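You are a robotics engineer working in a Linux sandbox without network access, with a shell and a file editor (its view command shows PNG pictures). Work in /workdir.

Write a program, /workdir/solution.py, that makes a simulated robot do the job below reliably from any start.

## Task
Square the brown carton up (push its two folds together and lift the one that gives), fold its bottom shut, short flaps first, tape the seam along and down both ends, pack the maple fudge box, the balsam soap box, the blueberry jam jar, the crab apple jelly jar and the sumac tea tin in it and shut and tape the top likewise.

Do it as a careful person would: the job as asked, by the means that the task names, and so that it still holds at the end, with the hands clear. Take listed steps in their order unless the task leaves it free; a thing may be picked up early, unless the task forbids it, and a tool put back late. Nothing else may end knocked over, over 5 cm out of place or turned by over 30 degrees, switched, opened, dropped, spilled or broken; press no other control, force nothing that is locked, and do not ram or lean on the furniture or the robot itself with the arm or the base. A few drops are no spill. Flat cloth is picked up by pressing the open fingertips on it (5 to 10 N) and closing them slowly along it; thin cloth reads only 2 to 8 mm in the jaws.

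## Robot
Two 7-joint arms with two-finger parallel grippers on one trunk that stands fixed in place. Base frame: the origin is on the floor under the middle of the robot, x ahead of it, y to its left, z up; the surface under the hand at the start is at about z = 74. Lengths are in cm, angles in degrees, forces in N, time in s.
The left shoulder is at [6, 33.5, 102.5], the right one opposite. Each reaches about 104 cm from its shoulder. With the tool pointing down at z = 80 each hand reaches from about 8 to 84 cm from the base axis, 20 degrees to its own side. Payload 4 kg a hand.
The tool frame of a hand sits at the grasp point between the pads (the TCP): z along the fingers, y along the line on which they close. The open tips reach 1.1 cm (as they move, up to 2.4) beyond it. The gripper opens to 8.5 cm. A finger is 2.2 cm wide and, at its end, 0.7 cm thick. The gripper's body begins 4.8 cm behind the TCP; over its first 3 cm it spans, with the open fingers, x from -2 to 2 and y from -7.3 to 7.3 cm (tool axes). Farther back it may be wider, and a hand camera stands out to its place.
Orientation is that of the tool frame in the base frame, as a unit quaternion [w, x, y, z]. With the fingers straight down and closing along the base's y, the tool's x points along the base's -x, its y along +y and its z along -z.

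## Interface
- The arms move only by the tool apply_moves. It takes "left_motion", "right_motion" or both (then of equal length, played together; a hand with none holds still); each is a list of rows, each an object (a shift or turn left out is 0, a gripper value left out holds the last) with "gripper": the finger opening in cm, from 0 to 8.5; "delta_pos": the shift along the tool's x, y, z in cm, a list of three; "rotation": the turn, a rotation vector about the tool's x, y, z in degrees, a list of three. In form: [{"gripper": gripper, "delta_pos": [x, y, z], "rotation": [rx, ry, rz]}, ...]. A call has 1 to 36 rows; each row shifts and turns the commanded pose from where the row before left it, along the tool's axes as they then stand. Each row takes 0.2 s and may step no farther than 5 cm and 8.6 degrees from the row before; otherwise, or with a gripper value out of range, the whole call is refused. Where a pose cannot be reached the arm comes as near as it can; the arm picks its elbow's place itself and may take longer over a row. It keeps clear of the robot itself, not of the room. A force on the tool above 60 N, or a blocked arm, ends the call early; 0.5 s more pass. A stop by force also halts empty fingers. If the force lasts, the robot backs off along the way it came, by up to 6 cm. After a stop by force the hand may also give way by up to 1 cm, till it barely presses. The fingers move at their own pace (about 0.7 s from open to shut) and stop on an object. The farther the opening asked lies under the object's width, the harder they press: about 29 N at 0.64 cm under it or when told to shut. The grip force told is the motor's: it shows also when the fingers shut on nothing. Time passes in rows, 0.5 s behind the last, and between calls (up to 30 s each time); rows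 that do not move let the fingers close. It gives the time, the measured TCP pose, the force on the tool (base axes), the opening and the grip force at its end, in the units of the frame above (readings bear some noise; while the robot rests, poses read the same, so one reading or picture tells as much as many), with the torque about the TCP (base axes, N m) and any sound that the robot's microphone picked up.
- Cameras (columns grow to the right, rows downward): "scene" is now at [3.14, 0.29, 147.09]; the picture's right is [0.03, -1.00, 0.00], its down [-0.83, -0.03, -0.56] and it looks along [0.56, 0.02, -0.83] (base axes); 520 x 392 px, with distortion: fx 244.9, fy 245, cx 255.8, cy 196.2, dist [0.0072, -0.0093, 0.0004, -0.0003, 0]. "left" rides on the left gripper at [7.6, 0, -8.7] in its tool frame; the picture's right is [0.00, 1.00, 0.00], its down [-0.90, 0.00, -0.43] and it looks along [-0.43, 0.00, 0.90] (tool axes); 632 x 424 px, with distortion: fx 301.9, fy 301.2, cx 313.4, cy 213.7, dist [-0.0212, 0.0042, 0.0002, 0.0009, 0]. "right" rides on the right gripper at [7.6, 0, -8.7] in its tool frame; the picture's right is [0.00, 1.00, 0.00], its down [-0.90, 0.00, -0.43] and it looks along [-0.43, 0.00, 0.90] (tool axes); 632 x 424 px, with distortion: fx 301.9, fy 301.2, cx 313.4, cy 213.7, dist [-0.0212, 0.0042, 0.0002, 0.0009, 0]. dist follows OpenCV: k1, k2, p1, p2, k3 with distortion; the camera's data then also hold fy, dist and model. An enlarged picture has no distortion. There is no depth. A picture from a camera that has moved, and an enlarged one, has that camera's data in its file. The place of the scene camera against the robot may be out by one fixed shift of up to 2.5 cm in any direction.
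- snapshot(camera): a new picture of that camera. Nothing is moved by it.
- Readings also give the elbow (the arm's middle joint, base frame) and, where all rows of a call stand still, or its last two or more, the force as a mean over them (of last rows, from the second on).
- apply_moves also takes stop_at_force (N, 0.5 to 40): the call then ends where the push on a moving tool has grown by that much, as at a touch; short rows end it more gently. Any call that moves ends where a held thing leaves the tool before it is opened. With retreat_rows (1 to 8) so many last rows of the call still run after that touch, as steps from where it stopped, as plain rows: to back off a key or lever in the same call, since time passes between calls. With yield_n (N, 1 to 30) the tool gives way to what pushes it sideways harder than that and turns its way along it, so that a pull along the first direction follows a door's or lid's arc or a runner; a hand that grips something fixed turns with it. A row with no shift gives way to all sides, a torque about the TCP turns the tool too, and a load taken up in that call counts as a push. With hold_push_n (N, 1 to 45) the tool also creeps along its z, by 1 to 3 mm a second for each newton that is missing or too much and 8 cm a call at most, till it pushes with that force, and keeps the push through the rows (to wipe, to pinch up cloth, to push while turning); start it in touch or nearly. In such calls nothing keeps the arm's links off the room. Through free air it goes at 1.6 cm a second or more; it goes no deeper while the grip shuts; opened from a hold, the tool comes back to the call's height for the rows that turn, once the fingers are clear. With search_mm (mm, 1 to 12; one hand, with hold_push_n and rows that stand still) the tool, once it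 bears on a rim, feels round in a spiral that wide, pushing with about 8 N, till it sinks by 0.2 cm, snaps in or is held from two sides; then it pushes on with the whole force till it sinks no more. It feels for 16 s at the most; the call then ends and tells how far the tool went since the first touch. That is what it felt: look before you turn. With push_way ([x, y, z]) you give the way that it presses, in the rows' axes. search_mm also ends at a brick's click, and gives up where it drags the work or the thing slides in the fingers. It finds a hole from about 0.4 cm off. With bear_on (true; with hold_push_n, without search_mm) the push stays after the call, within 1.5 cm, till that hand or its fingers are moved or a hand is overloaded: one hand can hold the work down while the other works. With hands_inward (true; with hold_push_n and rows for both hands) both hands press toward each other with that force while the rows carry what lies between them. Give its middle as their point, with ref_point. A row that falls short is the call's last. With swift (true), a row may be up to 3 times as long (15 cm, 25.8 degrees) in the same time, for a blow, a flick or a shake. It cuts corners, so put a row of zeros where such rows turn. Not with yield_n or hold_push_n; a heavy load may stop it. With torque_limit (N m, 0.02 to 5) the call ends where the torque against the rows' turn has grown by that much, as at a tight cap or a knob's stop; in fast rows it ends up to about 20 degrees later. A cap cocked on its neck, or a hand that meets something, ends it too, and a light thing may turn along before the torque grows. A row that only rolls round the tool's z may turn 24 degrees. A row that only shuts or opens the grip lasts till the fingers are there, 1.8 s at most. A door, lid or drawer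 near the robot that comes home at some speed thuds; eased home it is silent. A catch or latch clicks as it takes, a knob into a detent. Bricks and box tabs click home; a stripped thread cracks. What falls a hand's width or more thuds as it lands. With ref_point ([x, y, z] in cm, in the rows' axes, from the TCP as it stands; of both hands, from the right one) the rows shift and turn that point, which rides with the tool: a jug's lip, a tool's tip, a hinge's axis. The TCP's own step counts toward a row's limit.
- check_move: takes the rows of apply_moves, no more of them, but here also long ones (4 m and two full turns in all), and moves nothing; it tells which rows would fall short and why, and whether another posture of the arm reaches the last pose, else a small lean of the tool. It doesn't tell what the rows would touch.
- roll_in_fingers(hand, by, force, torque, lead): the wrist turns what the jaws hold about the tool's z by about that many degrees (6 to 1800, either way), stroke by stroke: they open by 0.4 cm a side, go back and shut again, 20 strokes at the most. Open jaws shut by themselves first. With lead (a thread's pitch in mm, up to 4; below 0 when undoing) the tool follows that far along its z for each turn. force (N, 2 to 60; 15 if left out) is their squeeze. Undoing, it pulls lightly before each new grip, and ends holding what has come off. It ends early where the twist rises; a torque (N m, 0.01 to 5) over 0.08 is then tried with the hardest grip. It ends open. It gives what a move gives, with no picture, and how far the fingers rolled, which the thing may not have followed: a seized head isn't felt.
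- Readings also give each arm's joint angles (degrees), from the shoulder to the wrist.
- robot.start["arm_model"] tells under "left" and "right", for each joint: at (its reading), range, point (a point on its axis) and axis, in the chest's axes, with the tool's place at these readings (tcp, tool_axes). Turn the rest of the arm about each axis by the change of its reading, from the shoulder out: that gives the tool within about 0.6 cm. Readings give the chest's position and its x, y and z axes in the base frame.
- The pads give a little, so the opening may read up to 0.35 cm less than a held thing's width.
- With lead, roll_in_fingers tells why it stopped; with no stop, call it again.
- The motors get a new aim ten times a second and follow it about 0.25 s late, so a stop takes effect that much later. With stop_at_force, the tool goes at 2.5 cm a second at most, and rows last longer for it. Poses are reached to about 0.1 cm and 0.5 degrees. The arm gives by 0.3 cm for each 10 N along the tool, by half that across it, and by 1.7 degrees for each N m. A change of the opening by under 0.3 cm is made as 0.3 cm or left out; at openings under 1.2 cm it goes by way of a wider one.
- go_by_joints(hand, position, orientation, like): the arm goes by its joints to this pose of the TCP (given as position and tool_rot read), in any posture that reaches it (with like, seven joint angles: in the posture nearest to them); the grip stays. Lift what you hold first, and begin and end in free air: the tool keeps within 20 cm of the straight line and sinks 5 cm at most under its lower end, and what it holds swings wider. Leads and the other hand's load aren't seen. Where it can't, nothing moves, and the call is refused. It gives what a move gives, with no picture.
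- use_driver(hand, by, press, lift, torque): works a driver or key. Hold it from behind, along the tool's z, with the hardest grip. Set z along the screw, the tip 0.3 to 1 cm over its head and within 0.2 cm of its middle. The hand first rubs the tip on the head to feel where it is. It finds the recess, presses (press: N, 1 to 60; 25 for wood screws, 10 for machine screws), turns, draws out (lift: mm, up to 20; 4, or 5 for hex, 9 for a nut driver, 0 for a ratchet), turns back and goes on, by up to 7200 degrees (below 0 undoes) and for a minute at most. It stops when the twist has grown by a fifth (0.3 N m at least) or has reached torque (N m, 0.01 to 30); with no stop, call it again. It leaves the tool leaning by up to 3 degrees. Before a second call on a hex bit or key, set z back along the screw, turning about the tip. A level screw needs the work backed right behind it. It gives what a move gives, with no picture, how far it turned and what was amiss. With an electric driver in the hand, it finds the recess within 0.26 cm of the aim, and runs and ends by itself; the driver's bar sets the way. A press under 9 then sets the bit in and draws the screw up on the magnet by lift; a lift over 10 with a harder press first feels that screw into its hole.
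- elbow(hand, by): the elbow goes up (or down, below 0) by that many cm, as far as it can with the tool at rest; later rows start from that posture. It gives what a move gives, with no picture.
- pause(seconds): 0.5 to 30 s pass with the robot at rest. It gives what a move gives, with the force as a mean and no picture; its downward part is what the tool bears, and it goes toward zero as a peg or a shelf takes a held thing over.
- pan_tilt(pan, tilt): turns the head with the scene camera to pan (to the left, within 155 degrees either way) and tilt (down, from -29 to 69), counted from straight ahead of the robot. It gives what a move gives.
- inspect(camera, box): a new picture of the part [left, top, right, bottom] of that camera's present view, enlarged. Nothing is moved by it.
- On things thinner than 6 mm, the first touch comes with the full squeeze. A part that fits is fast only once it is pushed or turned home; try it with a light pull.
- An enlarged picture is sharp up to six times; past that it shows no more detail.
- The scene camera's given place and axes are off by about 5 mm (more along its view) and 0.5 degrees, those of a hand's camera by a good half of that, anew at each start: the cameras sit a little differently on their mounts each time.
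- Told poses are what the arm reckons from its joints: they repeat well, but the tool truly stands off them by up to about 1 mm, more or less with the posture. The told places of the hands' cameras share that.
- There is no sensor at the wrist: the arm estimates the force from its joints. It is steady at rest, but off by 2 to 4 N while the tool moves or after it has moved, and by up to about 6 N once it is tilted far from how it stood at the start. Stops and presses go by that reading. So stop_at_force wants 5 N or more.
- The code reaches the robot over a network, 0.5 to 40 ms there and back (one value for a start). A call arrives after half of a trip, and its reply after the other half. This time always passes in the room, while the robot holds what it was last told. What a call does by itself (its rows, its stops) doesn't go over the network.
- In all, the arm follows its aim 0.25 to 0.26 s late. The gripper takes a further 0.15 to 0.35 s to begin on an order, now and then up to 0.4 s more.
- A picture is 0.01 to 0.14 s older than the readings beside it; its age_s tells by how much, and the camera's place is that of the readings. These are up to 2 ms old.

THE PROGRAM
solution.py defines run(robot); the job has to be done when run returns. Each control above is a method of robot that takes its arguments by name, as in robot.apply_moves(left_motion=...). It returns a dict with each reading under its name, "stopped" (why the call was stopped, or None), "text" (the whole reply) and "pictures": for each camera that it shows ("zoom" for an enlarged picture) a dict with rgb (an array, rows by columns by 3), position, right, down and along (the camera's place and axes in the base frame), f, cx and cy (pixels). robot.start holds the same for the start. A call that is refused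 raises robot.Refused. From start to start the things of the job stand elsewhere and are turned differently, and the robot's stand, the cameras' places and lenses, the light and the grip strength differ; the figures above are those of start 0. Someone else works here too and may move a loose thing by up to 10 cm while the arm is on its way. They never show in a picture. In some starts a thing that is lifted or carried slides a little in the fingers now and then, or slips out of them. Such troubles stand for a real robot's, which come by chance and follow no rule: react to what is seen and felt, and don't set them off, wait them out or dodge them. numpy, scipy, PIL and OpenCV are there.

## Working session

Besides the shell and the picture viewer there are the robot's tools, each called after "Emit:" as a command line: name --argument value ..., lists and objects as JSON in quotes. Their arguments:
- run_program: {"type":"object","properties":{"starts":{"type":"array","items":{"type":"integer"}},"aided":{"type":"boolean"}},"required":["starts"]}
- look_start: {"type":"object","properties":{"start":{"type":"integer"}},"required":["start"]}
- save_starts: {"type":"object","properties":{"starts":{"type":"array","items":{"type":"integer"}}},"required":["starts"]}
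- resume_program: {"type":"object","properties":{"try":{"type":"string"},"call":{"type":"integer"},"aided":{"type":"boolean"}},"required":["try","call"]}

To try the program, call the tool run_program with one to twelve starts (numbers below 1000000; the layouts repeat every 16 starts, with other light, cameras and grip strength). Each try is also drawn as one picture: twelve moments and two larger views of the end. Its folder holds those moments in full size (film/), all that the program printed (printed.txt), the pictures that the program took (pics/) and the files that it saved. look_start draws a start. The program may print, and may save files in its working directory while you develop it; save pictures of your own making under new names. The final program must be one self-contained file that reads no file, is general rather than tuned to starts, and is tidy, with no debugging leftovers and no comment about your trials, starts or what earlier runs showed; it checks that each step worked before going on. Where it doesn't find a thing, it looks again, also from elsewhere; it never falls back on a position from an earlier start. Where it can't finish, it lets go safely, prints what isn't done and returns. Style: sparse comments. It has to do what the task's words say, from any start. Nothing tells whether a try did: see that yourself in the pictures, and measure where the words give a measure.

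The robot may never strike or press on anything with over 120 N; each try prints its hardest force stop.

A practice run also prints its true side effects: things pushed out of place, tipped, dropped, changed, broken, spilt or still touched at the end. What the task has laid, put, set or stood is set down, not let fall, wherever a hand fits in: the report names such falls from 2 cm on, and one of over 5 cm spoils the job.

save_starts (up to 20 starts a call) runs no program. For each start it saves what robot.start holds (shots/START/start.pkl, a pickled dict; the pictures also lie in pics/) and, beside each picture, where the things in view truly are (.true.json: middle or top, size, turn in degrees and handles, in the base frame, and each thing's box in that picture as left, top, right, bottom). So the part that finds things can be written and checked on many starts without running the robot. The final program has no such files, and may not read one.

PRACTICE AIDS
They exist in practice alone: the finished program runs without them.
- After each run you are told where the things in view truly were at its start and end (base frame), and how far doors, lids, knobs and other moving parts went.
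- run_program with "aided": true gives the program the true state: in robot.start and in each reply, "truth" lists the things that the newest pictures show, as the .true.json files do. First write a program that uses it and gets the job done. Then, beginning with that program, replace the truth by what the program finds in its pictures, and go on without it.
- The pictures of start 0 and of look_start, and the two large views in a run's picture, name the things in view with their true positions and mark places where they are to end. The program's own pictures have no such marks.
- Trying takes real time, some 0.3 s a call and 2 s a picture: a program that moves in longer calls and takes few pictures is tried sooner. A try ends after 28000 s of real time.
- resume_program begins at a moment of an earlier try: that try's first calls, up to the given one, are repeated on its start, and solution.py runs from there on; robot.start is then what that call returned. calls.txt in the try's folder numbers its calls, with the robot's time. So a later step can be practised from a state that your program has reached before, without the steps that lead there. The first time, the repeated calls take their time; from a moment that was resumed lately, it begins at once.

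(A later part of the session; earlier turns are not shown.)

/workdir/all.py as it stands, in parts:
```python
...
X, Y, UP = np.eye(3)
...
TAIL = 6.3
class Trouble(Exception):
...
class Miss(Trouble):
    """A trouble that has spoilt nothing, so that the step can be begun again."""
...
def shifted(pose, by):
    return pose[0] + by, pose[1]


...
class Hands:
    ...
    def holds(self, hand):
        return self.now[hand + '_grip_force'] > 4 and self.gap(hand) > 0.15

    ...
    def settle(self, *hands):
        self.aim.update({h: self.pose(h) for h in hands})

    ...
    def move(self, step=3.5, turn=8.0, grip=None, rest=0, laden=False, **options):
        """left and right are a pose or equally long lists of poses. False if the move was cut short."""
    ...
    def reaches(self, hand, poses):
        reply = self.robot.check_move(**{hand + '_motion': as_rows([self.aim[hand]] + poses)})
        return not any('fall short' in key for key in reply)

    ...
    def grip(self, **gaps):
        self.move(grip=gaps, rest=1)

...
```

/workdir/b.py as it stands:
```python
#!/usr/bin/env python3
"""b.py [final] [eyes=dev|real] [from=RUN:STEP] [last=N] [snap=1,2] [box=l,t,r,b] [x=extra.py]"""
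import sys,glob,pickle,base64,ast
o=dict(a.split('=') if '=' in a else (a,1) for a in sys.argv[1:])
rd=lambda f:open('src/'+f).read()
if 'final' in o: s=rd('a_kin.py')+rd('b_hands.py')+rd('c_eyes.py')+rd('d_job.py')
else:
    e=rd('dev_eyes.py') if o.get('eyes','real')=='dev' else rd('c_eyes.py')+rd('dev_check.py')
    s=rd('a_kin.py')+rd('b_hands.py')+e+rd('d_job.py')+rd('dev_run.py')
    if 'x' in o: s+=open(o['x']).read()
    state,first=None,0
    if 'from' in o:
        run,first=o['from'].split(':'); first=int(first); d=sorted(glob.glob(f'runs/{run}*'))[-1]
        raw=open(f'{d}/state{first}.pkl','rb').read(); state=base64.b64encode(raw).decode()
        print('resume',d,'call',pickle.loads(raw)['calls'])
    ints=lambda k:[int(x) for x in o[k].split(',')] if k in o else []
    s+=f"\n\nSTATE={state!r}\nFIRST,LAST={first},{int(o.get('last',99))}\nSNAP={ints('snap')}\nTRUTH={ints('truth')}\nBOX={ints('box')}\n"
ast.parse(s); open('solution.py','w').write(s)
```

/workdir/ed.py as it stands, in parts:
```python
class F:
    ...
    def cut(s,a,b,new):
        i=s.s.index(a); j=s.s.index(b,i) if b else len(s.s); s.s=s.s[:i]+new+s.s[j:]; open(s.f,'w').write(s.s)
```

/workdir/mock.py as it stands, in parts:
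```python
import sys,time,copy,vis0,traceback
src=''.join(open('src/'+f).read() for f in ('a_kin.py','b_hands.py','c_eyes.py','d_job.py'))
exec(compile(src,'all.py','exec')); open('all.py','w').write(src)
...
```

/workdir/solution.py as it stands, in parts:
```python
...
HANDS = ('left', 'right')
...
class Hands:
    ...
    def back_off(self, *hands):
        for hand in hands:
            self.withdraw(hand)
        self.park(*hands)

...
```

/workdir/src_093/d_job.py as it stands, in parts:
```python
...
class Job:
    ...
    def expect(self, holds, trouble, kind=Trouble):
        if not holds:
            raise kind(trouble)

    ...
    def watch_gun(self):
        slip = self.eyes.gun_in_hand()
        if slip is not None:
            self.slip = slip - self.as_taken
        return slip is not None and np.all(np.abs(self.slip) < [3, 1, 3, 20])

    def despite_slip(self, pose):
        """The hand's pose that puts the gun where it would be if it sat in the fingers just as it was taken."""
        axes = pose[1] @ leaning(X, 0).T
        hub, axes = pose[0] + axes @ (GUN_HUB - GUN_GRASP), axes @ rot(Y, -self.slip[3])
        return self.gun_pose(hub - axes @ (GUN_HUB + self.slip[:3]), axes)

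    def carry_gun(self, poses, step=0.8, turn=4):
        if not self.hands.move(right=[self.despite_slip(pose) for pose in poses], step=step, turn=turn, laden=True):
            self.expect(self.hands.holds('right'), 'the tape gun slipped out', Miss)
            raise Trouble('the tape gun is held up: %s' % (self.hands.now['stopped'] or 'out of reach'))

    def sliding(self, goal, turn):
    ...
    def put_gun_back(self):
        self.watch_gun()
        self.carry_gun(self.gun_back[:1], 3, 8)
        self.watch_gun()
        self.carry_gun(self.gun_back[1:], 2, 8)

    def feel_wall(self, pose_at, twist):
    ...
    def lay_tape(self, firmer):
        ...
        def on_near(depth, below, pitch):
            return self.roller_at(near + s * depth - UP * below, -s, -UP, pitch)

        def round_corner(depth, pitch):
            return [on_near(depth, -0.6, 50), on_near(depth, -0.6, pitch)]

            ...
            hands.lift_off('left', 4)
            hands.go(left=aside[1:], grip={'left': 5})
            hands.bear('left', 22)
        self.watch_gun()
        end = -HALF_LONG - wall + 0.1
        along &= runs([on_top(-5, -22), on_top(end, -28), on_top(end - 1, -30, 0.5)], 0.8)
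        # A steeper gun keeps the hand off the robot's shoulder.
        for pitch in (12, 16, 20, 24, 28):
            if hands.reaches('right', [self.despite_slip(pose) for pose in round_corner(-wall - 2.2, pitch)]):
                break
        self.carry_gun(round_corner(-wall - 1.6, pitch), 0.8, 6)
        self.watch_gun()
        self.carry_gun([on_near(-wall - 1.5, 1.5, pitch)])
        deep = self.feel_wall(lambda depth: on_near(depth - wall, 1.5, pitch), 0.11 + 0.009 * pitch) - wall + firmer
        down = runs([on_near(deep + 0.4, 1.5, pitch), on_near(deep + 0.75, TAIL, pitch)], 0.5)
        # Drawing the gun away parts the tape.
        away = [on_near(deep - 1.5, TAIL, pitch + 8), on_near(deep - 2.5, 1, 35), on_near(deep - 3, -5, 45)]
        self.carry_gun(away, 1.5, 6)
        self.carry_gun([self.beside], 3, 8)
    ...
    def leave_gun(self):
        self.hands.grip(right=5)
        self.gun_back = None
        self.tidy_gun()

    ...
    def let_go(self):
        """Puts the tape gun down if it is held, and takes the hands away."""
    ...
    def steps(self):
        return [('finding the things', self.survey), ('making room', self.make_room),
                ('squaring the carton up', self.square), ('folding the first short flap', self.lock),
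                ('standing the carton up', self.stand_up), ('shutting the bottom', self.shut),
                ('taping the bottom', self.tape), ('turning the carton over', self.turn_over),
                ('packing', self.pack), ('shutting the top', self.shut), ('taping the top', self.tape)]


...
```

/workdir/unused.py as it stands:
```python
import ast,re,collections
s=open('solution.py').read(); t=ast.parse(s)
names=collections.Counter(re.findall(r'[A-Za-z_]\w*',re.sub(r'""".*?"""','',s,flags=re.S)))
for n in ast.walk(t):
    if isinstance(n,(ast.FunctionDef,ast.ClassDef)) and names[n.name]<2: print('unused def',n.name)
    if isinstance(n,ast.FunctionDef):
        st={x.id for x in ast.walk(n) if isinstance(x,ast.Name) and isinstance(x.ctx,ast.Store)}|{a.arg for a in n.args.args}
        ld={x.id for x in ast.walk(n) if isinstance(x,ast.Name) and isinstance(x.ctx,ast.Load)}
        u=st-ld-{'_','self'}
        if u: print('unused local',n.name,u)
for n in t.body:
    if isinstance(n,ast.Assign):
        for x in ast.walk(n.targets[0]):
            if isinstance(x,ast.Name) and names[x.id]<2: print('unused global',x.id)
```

```bash
cd /workdir && cat ed.py && cat > e.py <<'E'
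from ed import F
f = F('d_job.py')
f('''        if not self.hands.move(right=[self.despite_slip(pose) for pose in poses], step=step, turn=turn, laden=True):
            self.expect(self.hands.holds('right'), 'the tape gun slipped out', Miss)
            raise Trouble('the tape gun is held up: %s' % (self.hands.now['stopped'] or 'out of reach'))
''', '''        """At the end of the arm's reach, nearly there is good enough."""
        hands, poses = self.hands, [self.despite_slip(pose) for pose in poses]
        if not hands.move(right=poses, step=step, turn=turn, laden=True):
            self.expect(hands.holds('right'), 'the tape gun slipped out', Miss)
            self.expect(not hands.now['stopped'], 'the tape gun is held up')
            self.expect(steps(hands.pose('right'), poses[-1], 1.2, 5) == 1, 'the right arm falls short', Miss)
''')
f('''        self.watch_gun()
        self.carry_gun(self.gun_back[:1], 3, 8)
        self.watch_gun()
        self.carry_gun(self.gun_back[1:], 2, 8)
''', '''        """Once its nose rests on the table, the gun is tipped down as far as the arm reaches."""
        for pose, step in zip(self.gun_back, (3, 2)):
            self.watch_gun()
            self.carry_gun([pose], step, 8)
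        self.hands.move(right=[self.despite_slip(pose) for pose in self.gun_back[2:]], step=2, laden=True)
        self.expect(self.hands.holds('right'), 'the tape gun slipped out', Miss)

    def break_off(self):
        """Lifts a gun that is still held off the carton and puts it down."""
        hands = self.hands
        if self.gun_back and hands.holds('right'):
            hands.settle('right')
            hands.move(right=shifted(hands.aim['right'], UP * 10), step=1, laden=True)
            self.carry_gun([self.beside], 2)
            self.put_gun_back()
            hands.grip(right=5)
''')
f('''            if hands.reaches('right', [self.despite_slip(pose) for pose in round_corner(-wall - 2.2, pitch)]):
                break
''', '''            widest = round_corner(-wall - 2.2, pitch) + [on_near(-wall - 2.2, 1.5, pitch)]
            widest += [on_near(-wall - 0.6, TAIL, pitch), on_near(-wall - 2.2, TAIL, pitch + 8)]
            if hands.reaches('right', [self.despite_slip(pose) for pose in widest]):
                break
''')
E
sed -n 1,5p mall.sh
```

```text
class F:
    def __init__(s,f): s.f='src/'+f if '/' not in f else f; s.s=open(s.f).read()
    def __call__(s,a,b,n=1):
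        assert s.s.count(a)==n,(s.s.count(a),a)
        s.s=s.s.replace(a,b); open(s.f,'w').write(s.s)
    def cut(s,a,b,new):
        i=s.s.index(a); j=s.s.index(b,i) if b else len(s.s); s.s=s.s[:i]+new+s.s[j:]; open(s.f,'w').write(s.s)
(python3 mock.py 0 1 2 3 4 5 6 7 > /tmp/a.txt & python3 mock.py 8 9 10 11 12 13 14 15 > /tmp/b.txt; wait; cat /tmp/a.txt /tmp/b.txt)
```

```bash
cd /workdir && python3 - <<'E'
s=open('e.py').read()
s=s.replace('''            self.carry_gun([self.beside], 2)
            self.put_gun_back()
            hands.grip(right=5)
''','''            try:
                self.carry_gun([self.beside], 2)
                self.put_gun_back()
            except Miss as miss:
                self.expect(not hands.holds('right'), miss)
            hands.grip(right=5)
''')
s+='''
f("""                print('Once more: %s.' % miss)
                self.leave_gun()
""", """                print('Once more: %s.' % miss)
                self.break_off()
                self.leave_gun()
""")
f.cut("    def let_go(self):", "    def steps(self):", """    def let_go(self):
        for step in (self.break_off, lambda: self.hands.back_off(*HANDS)):
            try:
                step()
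            except (Trouble, self.hands.robot.Refused) as trouble:
                print('The hands are not clear: %s.' % trouble)

""")
'''
open('e.py','w').write(s)
E
python3 e.py && diff src_093/d_job.py src/d_job.py; ./b.py final; awk 'length>120' solution.py; python3 unused.py; time sh mall.sh 2>&1 | tail -20 | cut -c1-160
```

```text
679,681c679,684
<         if not self.hands.move(right=[self.despite_slip(pose) for pose in poses], step=step, turn=turn, laden=True):
<             self.expect(self.hands.holds('right'), 'the tape gun slipped out', Miss)
<             raise Trouble('the tape gun is held up: %s' % (self.hands.now['stopped'] or 'out of reach'))
---
>         """At the end of the arm's reach, nearly there is good enough."""
>         hands, poses = self.hands, [self.despite_slip(pose) for pose in poses]
>         if not hands.move(right=poses, step=step, turn=turn, laden=True):
>             self.expect(hands.holds('right'), 'the tape gun slipped out', Miss)
>             self.expect(not hands.now['stopped'], 'the tape gun is held up')
>             self.expect(steps(hands.pose('right'), poses[-1], 1.2, 5) == 1, 'the right arm falls short', Miss)
812,815c815,833
<         self.watch_gun()
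<         self.carry_gun(self.gun_back[:1], 3, 8)
<         self.watch_gun()
<         self.carry_gun(self.gun_back[1:], 2, 8)
---
>         """Once its nose rests on the table, the gun is tipped down as far as the arm reaches."""
>         for pose, step in zip(self.gun_back, (3, 2)):
>             self.watch_gun()
>             self.carry_gun([pose], step, 8)
>         self.hands.move(right=[self.despite_slip(pose) for pose in self.gun_back[2:]], step=2, laden=True)
>         self.expect(self.hands.holds('right'), 'the tape gun slipped out', Miss)
> 
>     def break_off(self):
>         """Lifts a gun that is still held off the carton and puts it down."""
>         hands = self.hands
>         if self.gun_back and hands.holds('right'):
>             hands.settle('right')
>             hands.move(right=shifted(hands.aim['right'], UP * 10), step=1, laden=True)
>             try:
>                 self.carry_gun([self.beside], 2)
>                 self.put_gun_back()
>             except Miss as miss:
>                 self.expect(not hands.holds('right'), miss)
>             hands.grip(right=5)
876c894,896
<             if hands.reaches('right', [self.despite_slip(pose) for pose in round_corner(-wall - 2.2, pitch)]):
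---
>             widest = round_corner(-wall - 2.2, pitch) + [on_near(-wall - 2.2, 1.5, pitch)]
>             widest += [on_near(-wall - 0.6, TAIL, pitch), on_near(-wall - 2.2, TAIL, pitch + 8)]
>             if hands.reaches('right', [self.despite_slip(pose) for pose in widest]):
914a935
>                 self.break_off()
929,940c950,954
<         """Puts the tape gun down if it is held, and takes the hands away."""
<         hands = self.hands
<         try:
<             if self.gun_back and hands.holds('right'):
<                 hands.settle('right')
<                 hands.move(right=shifted(hands.aim['right'], UP * 10), step=1, laden=True)
<                 self.carry_gun([self.beside], 2)
<                 self.put_gun_back()
<                 hands.grip(right=5)
<             hands.back_off(*HANDS)
<         except (Trouble, hands.robot.Refused) as trouble:
<             print('The hands stay where they are: %s.' % trouble)
---
>         for step in (self.break_off, lambda: self.hands.back_off(*HANDS)):
>             try:
>                 step()
>             except (Trouble, self.hands.robot.Refused) as trouble:
>                 print('The hands are not clear: %s.' % trouble)
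unused def run
     taping the top {'low': 4.9} 
11 ok work [46.1 -7.2] 24 cant [(0, 2.5), (10, 2.0)] calls 280 rows 1971 swings 47 T~745 cpu 24 crab[38, 16]>[34, 18] flat+1.7 r3.2 r5.7
     folding the first short flap {'room': 4.6} ('left', 4, [36.0, -7.0, 80.0], [0.3, -0.8, -0.5], ['go'])
     taping the bottom {'post': 2.5} 
     packing {'room': 3.1} ('left', 4, [30.0, 29.0, 77.0], [-0.0, -0.2, -1.0], ['put_in', 'pick', 'pick', 'grip'])
     taping the top {'post': 2.5, 'low': 4.9, 'leaf': 1.9} 
12 ok work [40.5 -1.9] 32 cant [(6, 2.2), (16, 1.1)] calls 285 rows 1912 swings 52 T~756 cpu 25 crab[49, 12]>[56, 19] r1.4 mapl[41, 22]>[68, 28] r3.1 r3.1
     taping the bottom {'post': 1.2, 'room': 4.5} ('left', 7, [32.0, 11.0, 104.0], [0.2, -0.4, -0.9], ['go'])
     taping the top {'post': 1.2, 'low': 4.9, 'leaf': 1.0} 
13 ok work [47.  -8.1] 22 cant [(0, 2.8), (8, 1.7)] calls 281 rows 1989 swings 45 T~741 cpu 23 r2.9 bals[47, 1]>[58, 18] suma[38, 4]>[43, 26] r1.7 r6.5
     taping the bottom {'post': 2.9} 
     taping the top {'post': 2.9, 'low': 4.9, 'leaf': 1.6} 
14 ok work [42.4 -3.7] 29 cant [(4, 1.9), (14, 2.0)] calls 267 rows 1791 swings 60 T~752 cpu 21 r1.7 r3.2
     folding the first short flap {'room': 3.5} ('left', 4, [34.0, -9.0, 80.0], [0.3, -0.8, -0.5], ['go'])
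     taping the bottom {'post': 1.5, 'leaf': 1.9} 
     packing {'room': 2.2} ('left', 4, [28.0, 32.0, 77.0], [0.0, 0.4, -0.9], ['put_in', 'pick', 'pick', 'grip'])
     taping the top {'post': 1.5, 'low': 4.9, 'leaf': 1.9} 
15 ok work [47.  -8.1] 22 cant [(0, 12.6), (0, 9.1)] calls 266 rows 1919 swings 44 T~715 cpu 23 flat+0.6 r4.3 r2.3
     taping the bottom {'post': 2.9} 
     taping the top {'post': 2.9, 'low': 4.9} 
real	3m14.826s
user	6m22.242s
sys	0m0.692s
```

```bash
cd /workdir && python3 - <<'E'
from ed import F
f=F('d_job.py')
f.cut("    def let_go(self):", "    def steps(self):", '''    def let_go(self):
        """Takes the hands away; only a tape gun that cannot be put down is held on to."""
        free, troubles = HANDS, (Trouble, self.hands.robot.Refused)
        try:
            self.break_off()
        except troubles as trouble:
            print('The tape gun stays in the hand: %s.' % trouble)
            free = ['left']
        try:
            self.hands.back_off(*free)
        except troubles as trouble:
            print('The hands stay where they are: %s.' % trouble)

''')
E
grep -c " ok " /tmp/a.txt /tmp/b.txt
cat > x_short.py <<'E'


_feel = Job.feel_wall
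_once = []
def _feel_wall(self, pose_at, twist):
    if twist > 0 and not _once:
        _once.append(1)
        raise Miss('practice: the right arm falls short')
    return _feel(self, pose_at, twist)
Job.feel_wall = _feel_wall
E
./b.py eyes=real from=069_start105:10 x=x_short.py
```

```text
/tmp/a.txt:8
/tmp/b.txt:8
resume runs/069_start105 call 349
```

Emit:
resume_program --try "069_start105" --call 349 --aided true

```text
start 105: the program ran to its end; ended at 1089 s after 155 calls; force stops 0; side effects: none; picture: runs/097_start105/film.png
truly, at the start (base frame, cm): brown carton middle [45.2, -5.9, 74.2], turned -97.0 degrees; maple fudge box middle [39.0, 21.6, 75.7], turned -175.0 degrees; brown carton inside top [40.7, -5.4, 82.8], turned -97.0 degrees; balsam soap box middle [46.8, 12.7, 75.4], turned -97.0 degrees; blueberry jam jar middle [25.6, 8.4, 77.0], turned 78.0 degrees; crab apple jelly jar middle [27.9, 23.1, 77.0], turned -141.0 degrees; sumac tea tin middle [58.6, 11.0, 77.1], turned -121.0 degrees; brown carton back top flap middle [52.5, -23.9, 75.2], turned to 0.0 degrees (shut 90.0, open 0.0); brown carton back wall middle [43.2, -22.8, 75.2], turned to 178.0 degrees (shut 90.0, open 0.0); carton leaflet middle [71.6, -18.0, 87.3], turned -106.0 degrees; brown carton front top flap middle [54.5, -7.0, 74.2], turned to 0.0 degrees (shut 90.0, open 0.0); brown carton back bottom flap middle [33.9, -21.7, 75.2], turned to 0.0 degrees (shut 90.0, open 0.0); brown carton left top flap middle [54.5, -3.5, 74.9], turned to 0.0 degrees (shut 90.0, open 0.0); brown carton left wall middle [45.6, -2.5, 74.9], turned to 2.0 degrees (shut 90.0, open 0.0); red tape gun middle [38.2, -42.1, 76.9], turned 8.0 degrees; brown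 carton front bottom flap middle [35.8, -4.8, 74.2], turned to 0.0 degrees (shut 90.0, open 0.0)
truly, at the end (base frame, cm): brown carton middle [37.3, 4.0, 79.2], turned 30.0 degrees; maple fudge box middle [35.9, -6.8, 76.5], turned -150.0 degrees; brown carton inside top [41.6, -3.6, 74.8], turned 30.0 degrees; balsam soap box middle [48.7, 0.4, 76.1], turned -150.0 degrees; sumac tea tin middle [38.6, 0.7, 77.4], turned -57.0 degrees; red tape gun middle [38.1, -41.7, 76.9], turned 9.0 degrees; brown carton left top flap middle [35.0, -7.2, 83.9], turned to 89.9 degrees (shut 90.0, open 0.0); brown carton left wall middle [31.4, -9.5, 79.2], turned to 87.7 degrees (shut 90.0, open 0.0); brown carton back wall middle [46.5, -10.8, 79.2], turned to 92.3 degrees (shut 90.0, open 0.0); brown carton back top flap middle [44.4, -7.0, 84.3], turned to 90.0 degrees (shut 90.0, open 0.0)
truly, parts that move: brown carton back top flap turns from 90 (shut) to 0 (open) degrees: 0 at the start, -0.8 to 90.3 on the way, 90 at the end; brown carton back wall turns from 90 (shut) to 0 (open) degrees: 178 at the start, 89.5 to 178 on the way, 92.3 at the end; brown carton front top flap turns from 90 (shut) to 0 (open) degrees: 0 at the start, -0.4 to 90.3 on the way, 90.1 at the end; brown carton back bottom flap turns from 90 (shut) to 0 (open) degrees: 0 at the start, -0.3 to 90.3 on the way, 90 at the end; brown carton left top flap turns from 90 (shut) to 0 (open) degrees: 0 at the start, 0 to 130.6 on the way, 89.9 at the end; brown carton left wall turns from 90 (shut) to 0 (open) degrees: 2 at the start, 2 to 90.5 on the way, 87.7 at the end; brown carton front bottom flap turns from 90 (shut) to 0 (open) degrees: 0 at the start, -3.5 to 90.3 on the way, 90 at the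 end; brown carton left bottom flap turns from 90 (shut) to 0 (open) degrees: 0 at the start, 0 to 133.3 on the way, 89.7 at the end
Once more: the tape gun slipped out.
Once more: practice: the right arm falls short.
done; calls 503 cpu 35
```

View /workdir/runs/097_start105/film.png

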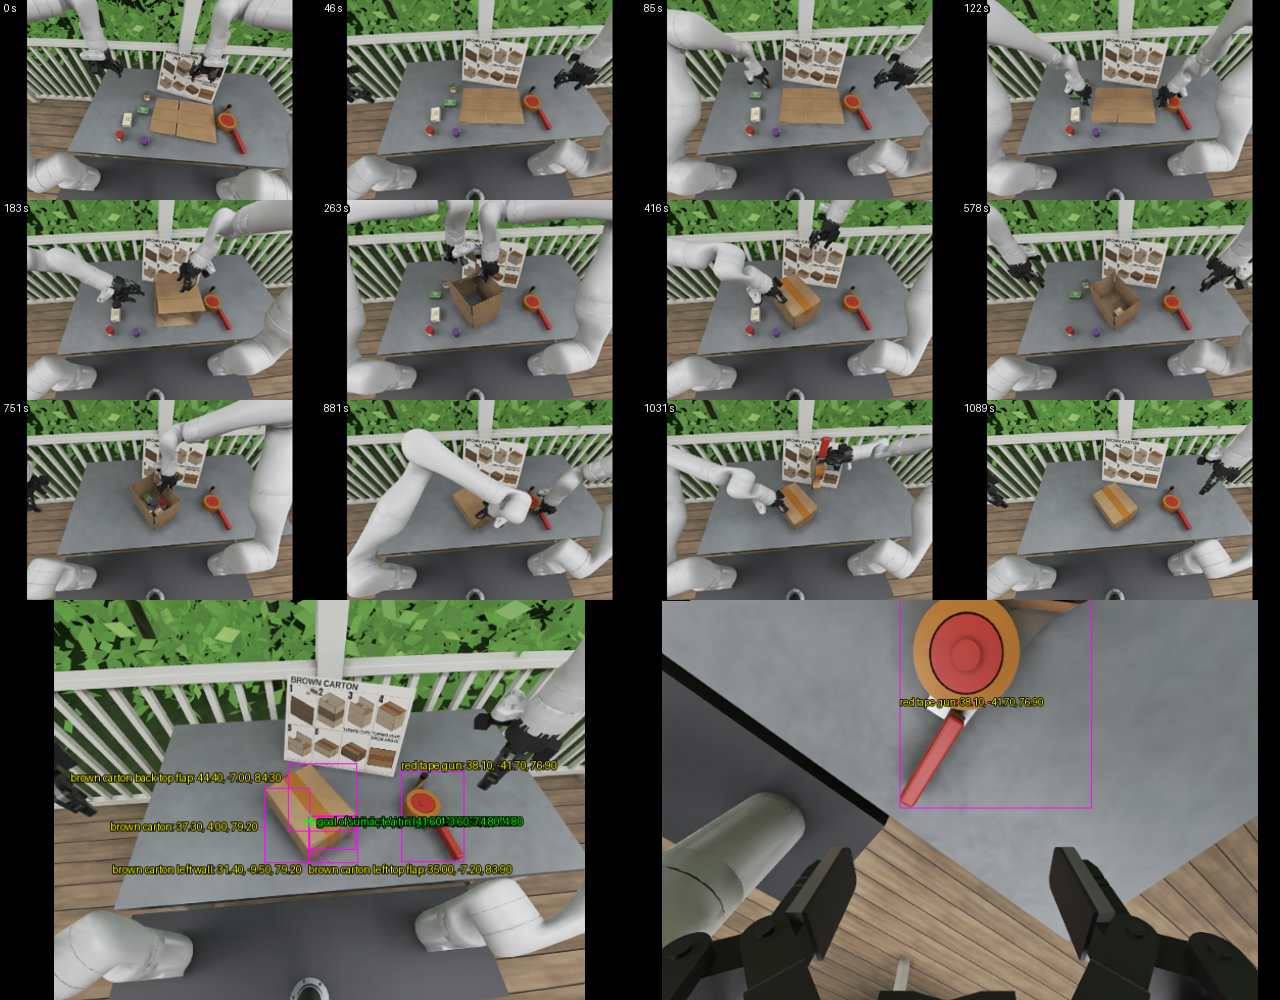

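```bash
cd /workdir && cat tp.py; ./b.py final; awk 'length>120' solution.py; python3 unused.py; python3 tp.py '09[47]_*'
```

```text
"""tape pictures of final runs: tp.py RUNGLOB"""
import glob,sys,json,cv2,numpy as np
from data import sheet
ims=[]
for d in sorted(sum((glob.glob('runs/'+a) for a in sys.argv[1:]),[])):
    P=sorted(glob.glob(d+'/pics/*.png'))
    for a,b in zip(P,P[1:]):
        if a.endswith('zoom.png') and b.endswith('right.png'):
            j=json.load(open(b[:-4]+'.json'))
            if j['position'][1]>-15 and j['position'][0]>55:
                for f in (a,b):
                    im=cv2.imread(f)[...,::-1]
                    if f==b: im=im[60:360,166:466]
                    im=cv2.resize(im,(200,200),interpolation=cv2.INTER_AREA).copy()
                    cv2.putText(im,d[-3:].strip('t')+' '+f.split('/')[-1][:3],(2,12),0,0.45,(255,255,0),1); ims.append(im)
sheet(ims,8)
unused def run
```

View /workdir/v/m.png

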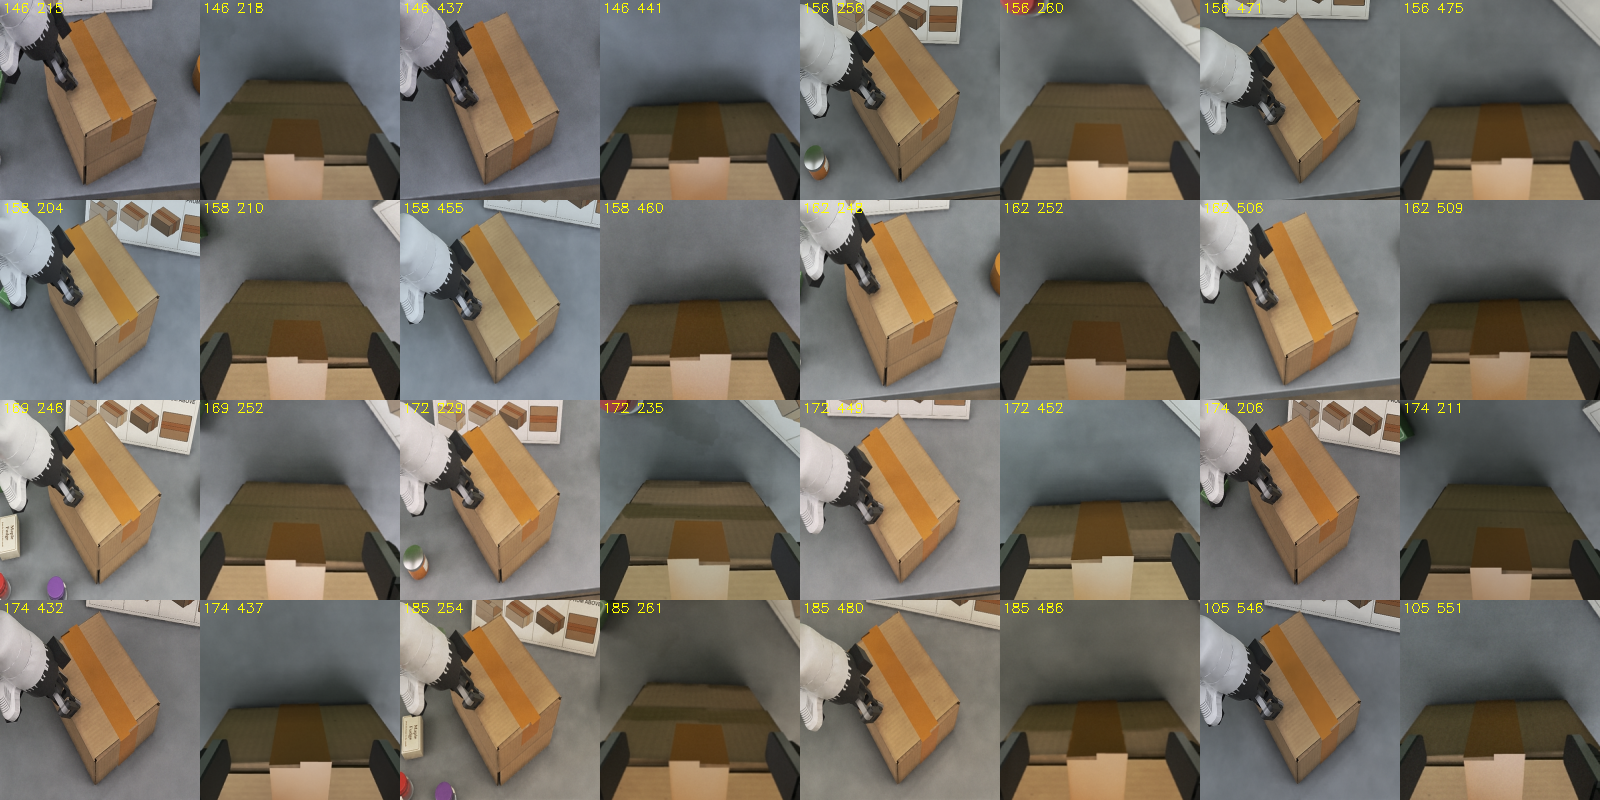

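```bash
cd /workdir && ./b.py final && cp solution.py final_098.py && rm -rf src_098 && cp -r src src_098; df -h . | tail -1
```

```text
/dev/vda        252G  5.2G   76G   7% /
```

Emit:
run_program --starts '[201,188,190,217,147,148,149,150,151,152,154,155]'

```text
start 201: the program ran to its end; ended at 587 s after 308 calls; force stops 0; side effects: none; picture: runs/098_start201/film.png
truly, at the start (base frame, cm): brown carton middle [45.2, -6.0, 74.2], turned -97.0 degrees; maple fudge box middle [39.0, 21.6, 75.7], turned -175.0 degrees; brown carton inside top [40.7, -5.4, 82.8], turned -97.0 degrees; balsam soap box middle [46.8, 12.6, 75.4], turned -97.0 degrees; blueberry jam jar middle [25.6, 8.4, 77.0], turned 78.0 degrees; crab apple jelly jar middle [28.0, 23.1, 77.0], turned -141.0 degrees; sumac tea tin middle [58.6, 10.9, 77.1], turned -121.0 degrees; brown carton back top flap middle [52.5, -23.9, 75.2], turned to 0.0 degrees (shut 90.0, open 0.0); brown carton back wall middle [43.2, -22.8, 75.2], turned to 178.0 degrees (shut 90.0, open 0.0); carton leaflet middle [71.6, -18.0, 87.3], turned -106.0 degrees; brown carton back bottom flap middle [33.9, -21.7, 75.2], turned to 0.0 degrees (shut 90.0, open 0.0); brown carton front top flap middle [54.5, -7.1, 74.2], turned to 0.0 degrees (shut 90.0, open 0.0); brown carton left top flap middle [54.5, -3.5, 74.9], turned to 0.0 degrees (shut 90.0, open 0.0); brown carton left wall middle [45.6, -2.5, 74.9], turned to 2.0 degrees (shut 90.0, open 0.0); red tape gun middle [38.1, -42.1, 76.9], turned 8.0 degrees; brown carton front bottom flap middle [35.8, -4.9, 74.2], turned to 0.0 degrees (shut 90.0, open 0.0)
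truly, at the end (base frame, cm): brown carton middle [33.7, -0.8, 79.2], turned -7.0 degrees; maple fudge box middle [39.0, 21.6, 75.7], turned -175.0 degrees; brown carton inside top [32.6, -9.4, 74.8], turned -7.0 degrees; balsam soap box middle [52.0, 24.1, 75.4], turned -101.0 degrees; blueberry jam jar middle [24.9, 12.0, 77.0], turned 79.0 degrees; crab apple jelly jar middle [28.0, 23.1, 77.0], turned -141.0 degrees; sumac tea tin middle [61.0, 16.0, 77.1], turned -120.0 degrees; red tape gun middle [37.9, -42.0, 76.9], turned 8.0 degrees; brown carton back top flap middle [32.1, -18.1, 88.6], turned to 0.9 degrees (shut 90.0, open 0.0); brown carton back wall middle [32.1, -18.1, 79.2], turned to 92.2 degrees (shut 90.0, open 0.0); brown carton right top flap middle [44.9, -11.0, 88.2], turned to 0.6 degrees (shut 90.0, open 0.0); brown carton left top flap middle [20.8, -7.9, 88.2], turned to -0.6 degrees (shut 90.0, open 0.0); brown carton back bottom flap middle [32.6, -13.8, 74.2], turned to 90.1 degrees (shut 90.0, open 0.0); brown carton right wall middle [45.0, -11.0, 79.2], turned to 87.8 degrees (shut 90.0, open 0.0); brown carton right bottom flap middle [40.7, -10.6, 74.6], turned to 89.9 degrees (shut 90.0, open 0.0)
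truly, parts that move: brown carton back top flap turns from 90 (shut) to 0 (open) degrees: 0 at the start, -0.3 to 1.3 on the way, 0.9 at the end; brown carton back wall turns from 90 (shut) to 0 (open) degrees: 178 at the start, 90.5 to 178 on the way, 92.2 at the end; brown carton back bottom flap turns from 90 (shut) to 0 (open) degrees: 0 at the start, -0.1 to 90.3 on the way, 90.1 at the end; brown carton front top flap turns from 90 (shut) to 0 (open) degrees: 0 at the start, -0.4 to 1.4 on the way, 0.2 at the end; brown carton left top flap turns from 90 (shut) to 0 (open) degrees: 0 at the start, -0.6 to 0 on the way, -0.6 at the end; brown carton left wall turns from 90 (shut) to 0 (open) degrees: 2 at the start, 2 to 89.6 on the way, 87.7 at the end; brown carton front bottom flap turns from 90 (shut) to 0 (open) degrees: 0 at the start, -3.4 to 90.3 on the way, 90.2 at the end; brown carton left bottom flap turns from 90 (shut) to 0 (open) degrees: 0 at the start, 0 to 135.5 on the way, 89.9 at the end
Once more: the carton slipped from the hands.
Once more: the carton is not to be seen.
Once more: the carton is not to be seen.
Once more: the carton is not to be seen.
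Stopped while turning the carton over: the carton is not to be seen.
Not done: turning the carton over, packing, shutting the top, taping the top.

start 188: the program ran to its end; ended at 995 s after 447 calls; force stops 0; side effects: none; picture: runs/098_start188/film.png
truly, at the start (base frame, cm): brown carton middle [35.4, -4.3, 74.2], turned -92.0 degrees; maple fudge box middle [41.0, 22.5, 75.7], turned 74.0 degrees; brown carton inside top [30.9, -4.1, 82.8], turned -92.0 degrees; balsam soap box middle [54.6, 30.5, 75.4], turned 51.0 degrees; blueberry jam jar middle [39.1, 32.7, 77.0], turned -48.0 degrees; crab apple jelly jar middle [49.3, 11.5, 77.0], turned 147.0 degrees; sumac tea tin middle [31.1, 20.7, 77.1], turned 37.0 degrees; brown carton left top flap middle [44.5, -1.1, 74.9], turned to 0.0 degrees (shut 90.0, open 0.0); brown carton front top flap middle [44.8, -4.6, 74.2], turned to 0.0 degrees (shut 90.0, open 0.0); brown carton left wall middle [35.5, -0.8, 74.9], turned to 2.0 degrees (shut 90.0, open 0.0); brown carton back top flap middle [44.2, -21.6, 75.2], turned to 0.0 degrees (shut 90.0, open 0.0); brown carton back wall middle [34.8, -21.3, 75.2], turned to 178.0 degrees (shut 90.0, open 0.0); carton leaflet middle [72.2, -3.9, 87.3], turned -96.0 degrees; brown carton left bottom flap middle [26.5, -0.5, 74.9], turned to 0.0 degrees (shut 90.0, open 0.0); brown carton front bottom flap middle [26.0, -4.0, 74.2], turned to 0.0 degrees (shut 90.0, open 0.0); brown carton back bottom flap middle [25.4, -20.9, 75.2], turned to 0.0 degrees (shut 90.0, open 0.0)
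truly, at the end (base frame, cm): brown carton middle [35.8, 5.4, 79.2], turned 32.0 degrees; maple fudge box middle [34.7, -5.6, 76.5], turned 32.0 degrees; balsam soap box middle [47.2, 2.3, 76.1], turned 32.0 degrees; blueberry jam jar middle [41.8, -1.3, 77.3], turned -106.0 degrees; crab apple jelly jar middle [42.7, -6.7, 77.3], turned 119.0 degrees; sumac tea tin middle [37.0, 2.5, 77.4], turned -86.0 degrees; red tape gun middle [48.1, -44.5, 76.9], turned 5.0 degrees; brown carton left top flap middle [33.9, -5.9, 83.9], turned to 89.9 degrees (shut 90.0, open 0.0); brown carton left wall middle [30.3, -8.3, 79.2], turned to 87.7 degrees (shut 90.0, open 0.0); brown carton back wall middle [45.5, -9.0, 79.2], turned to 92.3 degrees (shut 90.0, open 0.0); brown carton back top flap middle [43.2, -5.3, 84.3], turned to 90.1 degrees (shut 90.0, open 0.0)
truly, parts that move: brown carton left top flap turns from 90 (shut) to 0 (open) degrees: 0 at the start, 0 to 130.8 on the way, 89.9 at the end; brown carton front top flap turns from 90 (shut) to 0 (open) degrees: 0 at the start, -0.5 to 90.3 on the way, 90.2 at the end; brown carton left wall turns from 90 (shut) to 0 (open) degrees: 2 at the start, 2 to 91.3 on the way, 87.7 at the end; brown carton back top flap turns from 90 (shut) to 0 (open) degrees: 0 at the start, -0.7 to 90.3 on the way, 90.1 at the end; brown carton back wall turns from 90 (shut) to 0 (open) degrees: 178 at the start, 88.7 to 178 on the way, 92.3 at the end; brown carton left bottom flap turns from 90 (shut) to 0 (open) degrees: 0 at the start, 0 to 135.7 on the way, 89.7 at the end; brown carton front bottom flap turns from 90 (shut) to 0 (open) degrees: 0 at the start, -3.5 to 90.3 on the way, 90 at the end; brown carton back bottom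 flap turns from 90 (shut) to 0 (open) degrees: 0 at the start, -0.1 to 90.3 on the way, 90 at the end
Once more: the carton slipped from the hands.
The carton is packed and taped.

start 190: the program ran to its end; ended at 898 s after 394 calls; force stops 0; side effects: none; picture: runs/098_start190/film.png
truly, at the start (base frame, cm): brown carton middle [42.3, -2.1, 74.2], turned -94.0 degrees; maple fudge box middle [54.7, 30.8, 75.7], turned 92.0 degrees; brown carton inside top [37.8, -1.8, 82.8], turned -94.0 degrees; balsam soap box middle [52.7, 20.1, 75.4], turned -37.0 degrees; blueberry jam jar middle [20.7, 7.7, 77.0], turned -47.0 degrees; crab apple jelly jar middle [27.9, 32.1, 77.0], turned -4.0 degrees; sumac tea tin middle [43.9, 32.8, 77.1], turned -143.0 degrees; brown carton left bottom flap middle [33.6, 2.0, 74.9], turned to 0.0 degrees (shut 90.0, open 0.0); brown carton left wall middle [42.6, 1.4, 74.9], turned to 2.0 degrees (shut 90.0, open 0.0); brown carton front bottom flap middle [32.9, -1.4, 74.2], turned to 0.0 degrees (shut 90.0, open 0.0); brown carton left top flap middle [51.5, 0.7, 74.9], turned to 0.0 degrees (shut 90.0, open 0.0); brown carton front top flap middle [51.6, -2.8, 74.2], turned to 0.0 degrees (shut 90.0, open 0.0); brown carton back bottom flap middle [31.7, -18.4, 75.2], turned to 0.0 degrees (shut 90.0, open 0.0); brown carton back wall middle [41.0, -19.1, 75.2], turned to 178.0 degrees (shut 90.0, open 0.0); brown carton back top flap middle [50.4, -19.8, 75.2], turned to 0.0 degrees (shut 90.0, open 0.0)
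truly, at the end (base frame, cm): brown carton middle [38.5, 3.2, 79.2], turned 28.0 degrees; maple fudge box middle [36.7, -7.7, 76.5], turned 28.0 degrees; balsam soap box middle [49.7, -0.8, 76.1], turned -152.0 degrees; blueberry jam jar middle [43.8, -3.9, 77.3], turned -108.0 degrees; crab apple jelly jar middle [44.7, -9.8, 77.3], turned -157.0 degrees; sumac tea tin middle [39.8, -0.1, 77.4], turned -116.0 degrees; red tape gun middle [39.3, -50.2, 76.9], turned 11.0 degrees; brown carton left top flap middle [35.9, -7.9, 83.9], turned to 89.9 degrees (shut 90.0, open 0.0); brown carton left wall middle [32.2, -10.1, 79.2], turned to 87.7 degrees (shut 90.0, open 0.0); brown carton back wall middle [47.3, -11.7, 79.2], turned to 92.3 degrees (shut 90.0, open 0.0); brown carton back top flap middle [45.2, -7.9, 84.3], turned to 90.1 degrees (shut 90.0, open 0.0)
truly, parts that move: brown carton left bottom flap turns from 90 (shut) to 0 (open) degrees: 0 at the start, 0 to 133.2 on the way, 89.7 at the end; brown carton left wall turns from 90 (shut) to 0 (open) degrees: 2 at the start, 2 to 91.8 on the way, 87.7 at the end; brown carton front bottom flap turns from 90 (shut) to 0 (open) degrees: 0 at the start, -3.4 to 90.3 on the way, 90 at the end; brown carton left top flap turns from 90 (shut) to 0 (open) degrees: 0 at the start, 0 to 130.6 on the way, 89.9 at the end; brown carton front top flap turns from 90 (shut) to 0 (open) degrees: 0 at the start, -0.7 to 90.3 on the way, 90.2 at the end; brown carton back bottom flap turns from 90 (shut) to 0 (open) degrees: 0 at the start, -0.3 to 90.3 on the way, 90 at the end; brown carton back wall turns from 90 (shut) to 0 (open) degrees: 178 at the start, 88.2 to 178 on the way, 92.3 at the end; brown carton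 back top flap turns from 90 (shut) to 0 (open) degrees: 0 at the start, -1.2 to 90.3 on the way, 90.1 at the end
The carton is packed and taped.

start 217: the program ran to its end; ended at 1003 s after 448 calls; force stops 0; side effects: none; picture: runs/098_start217/film.png
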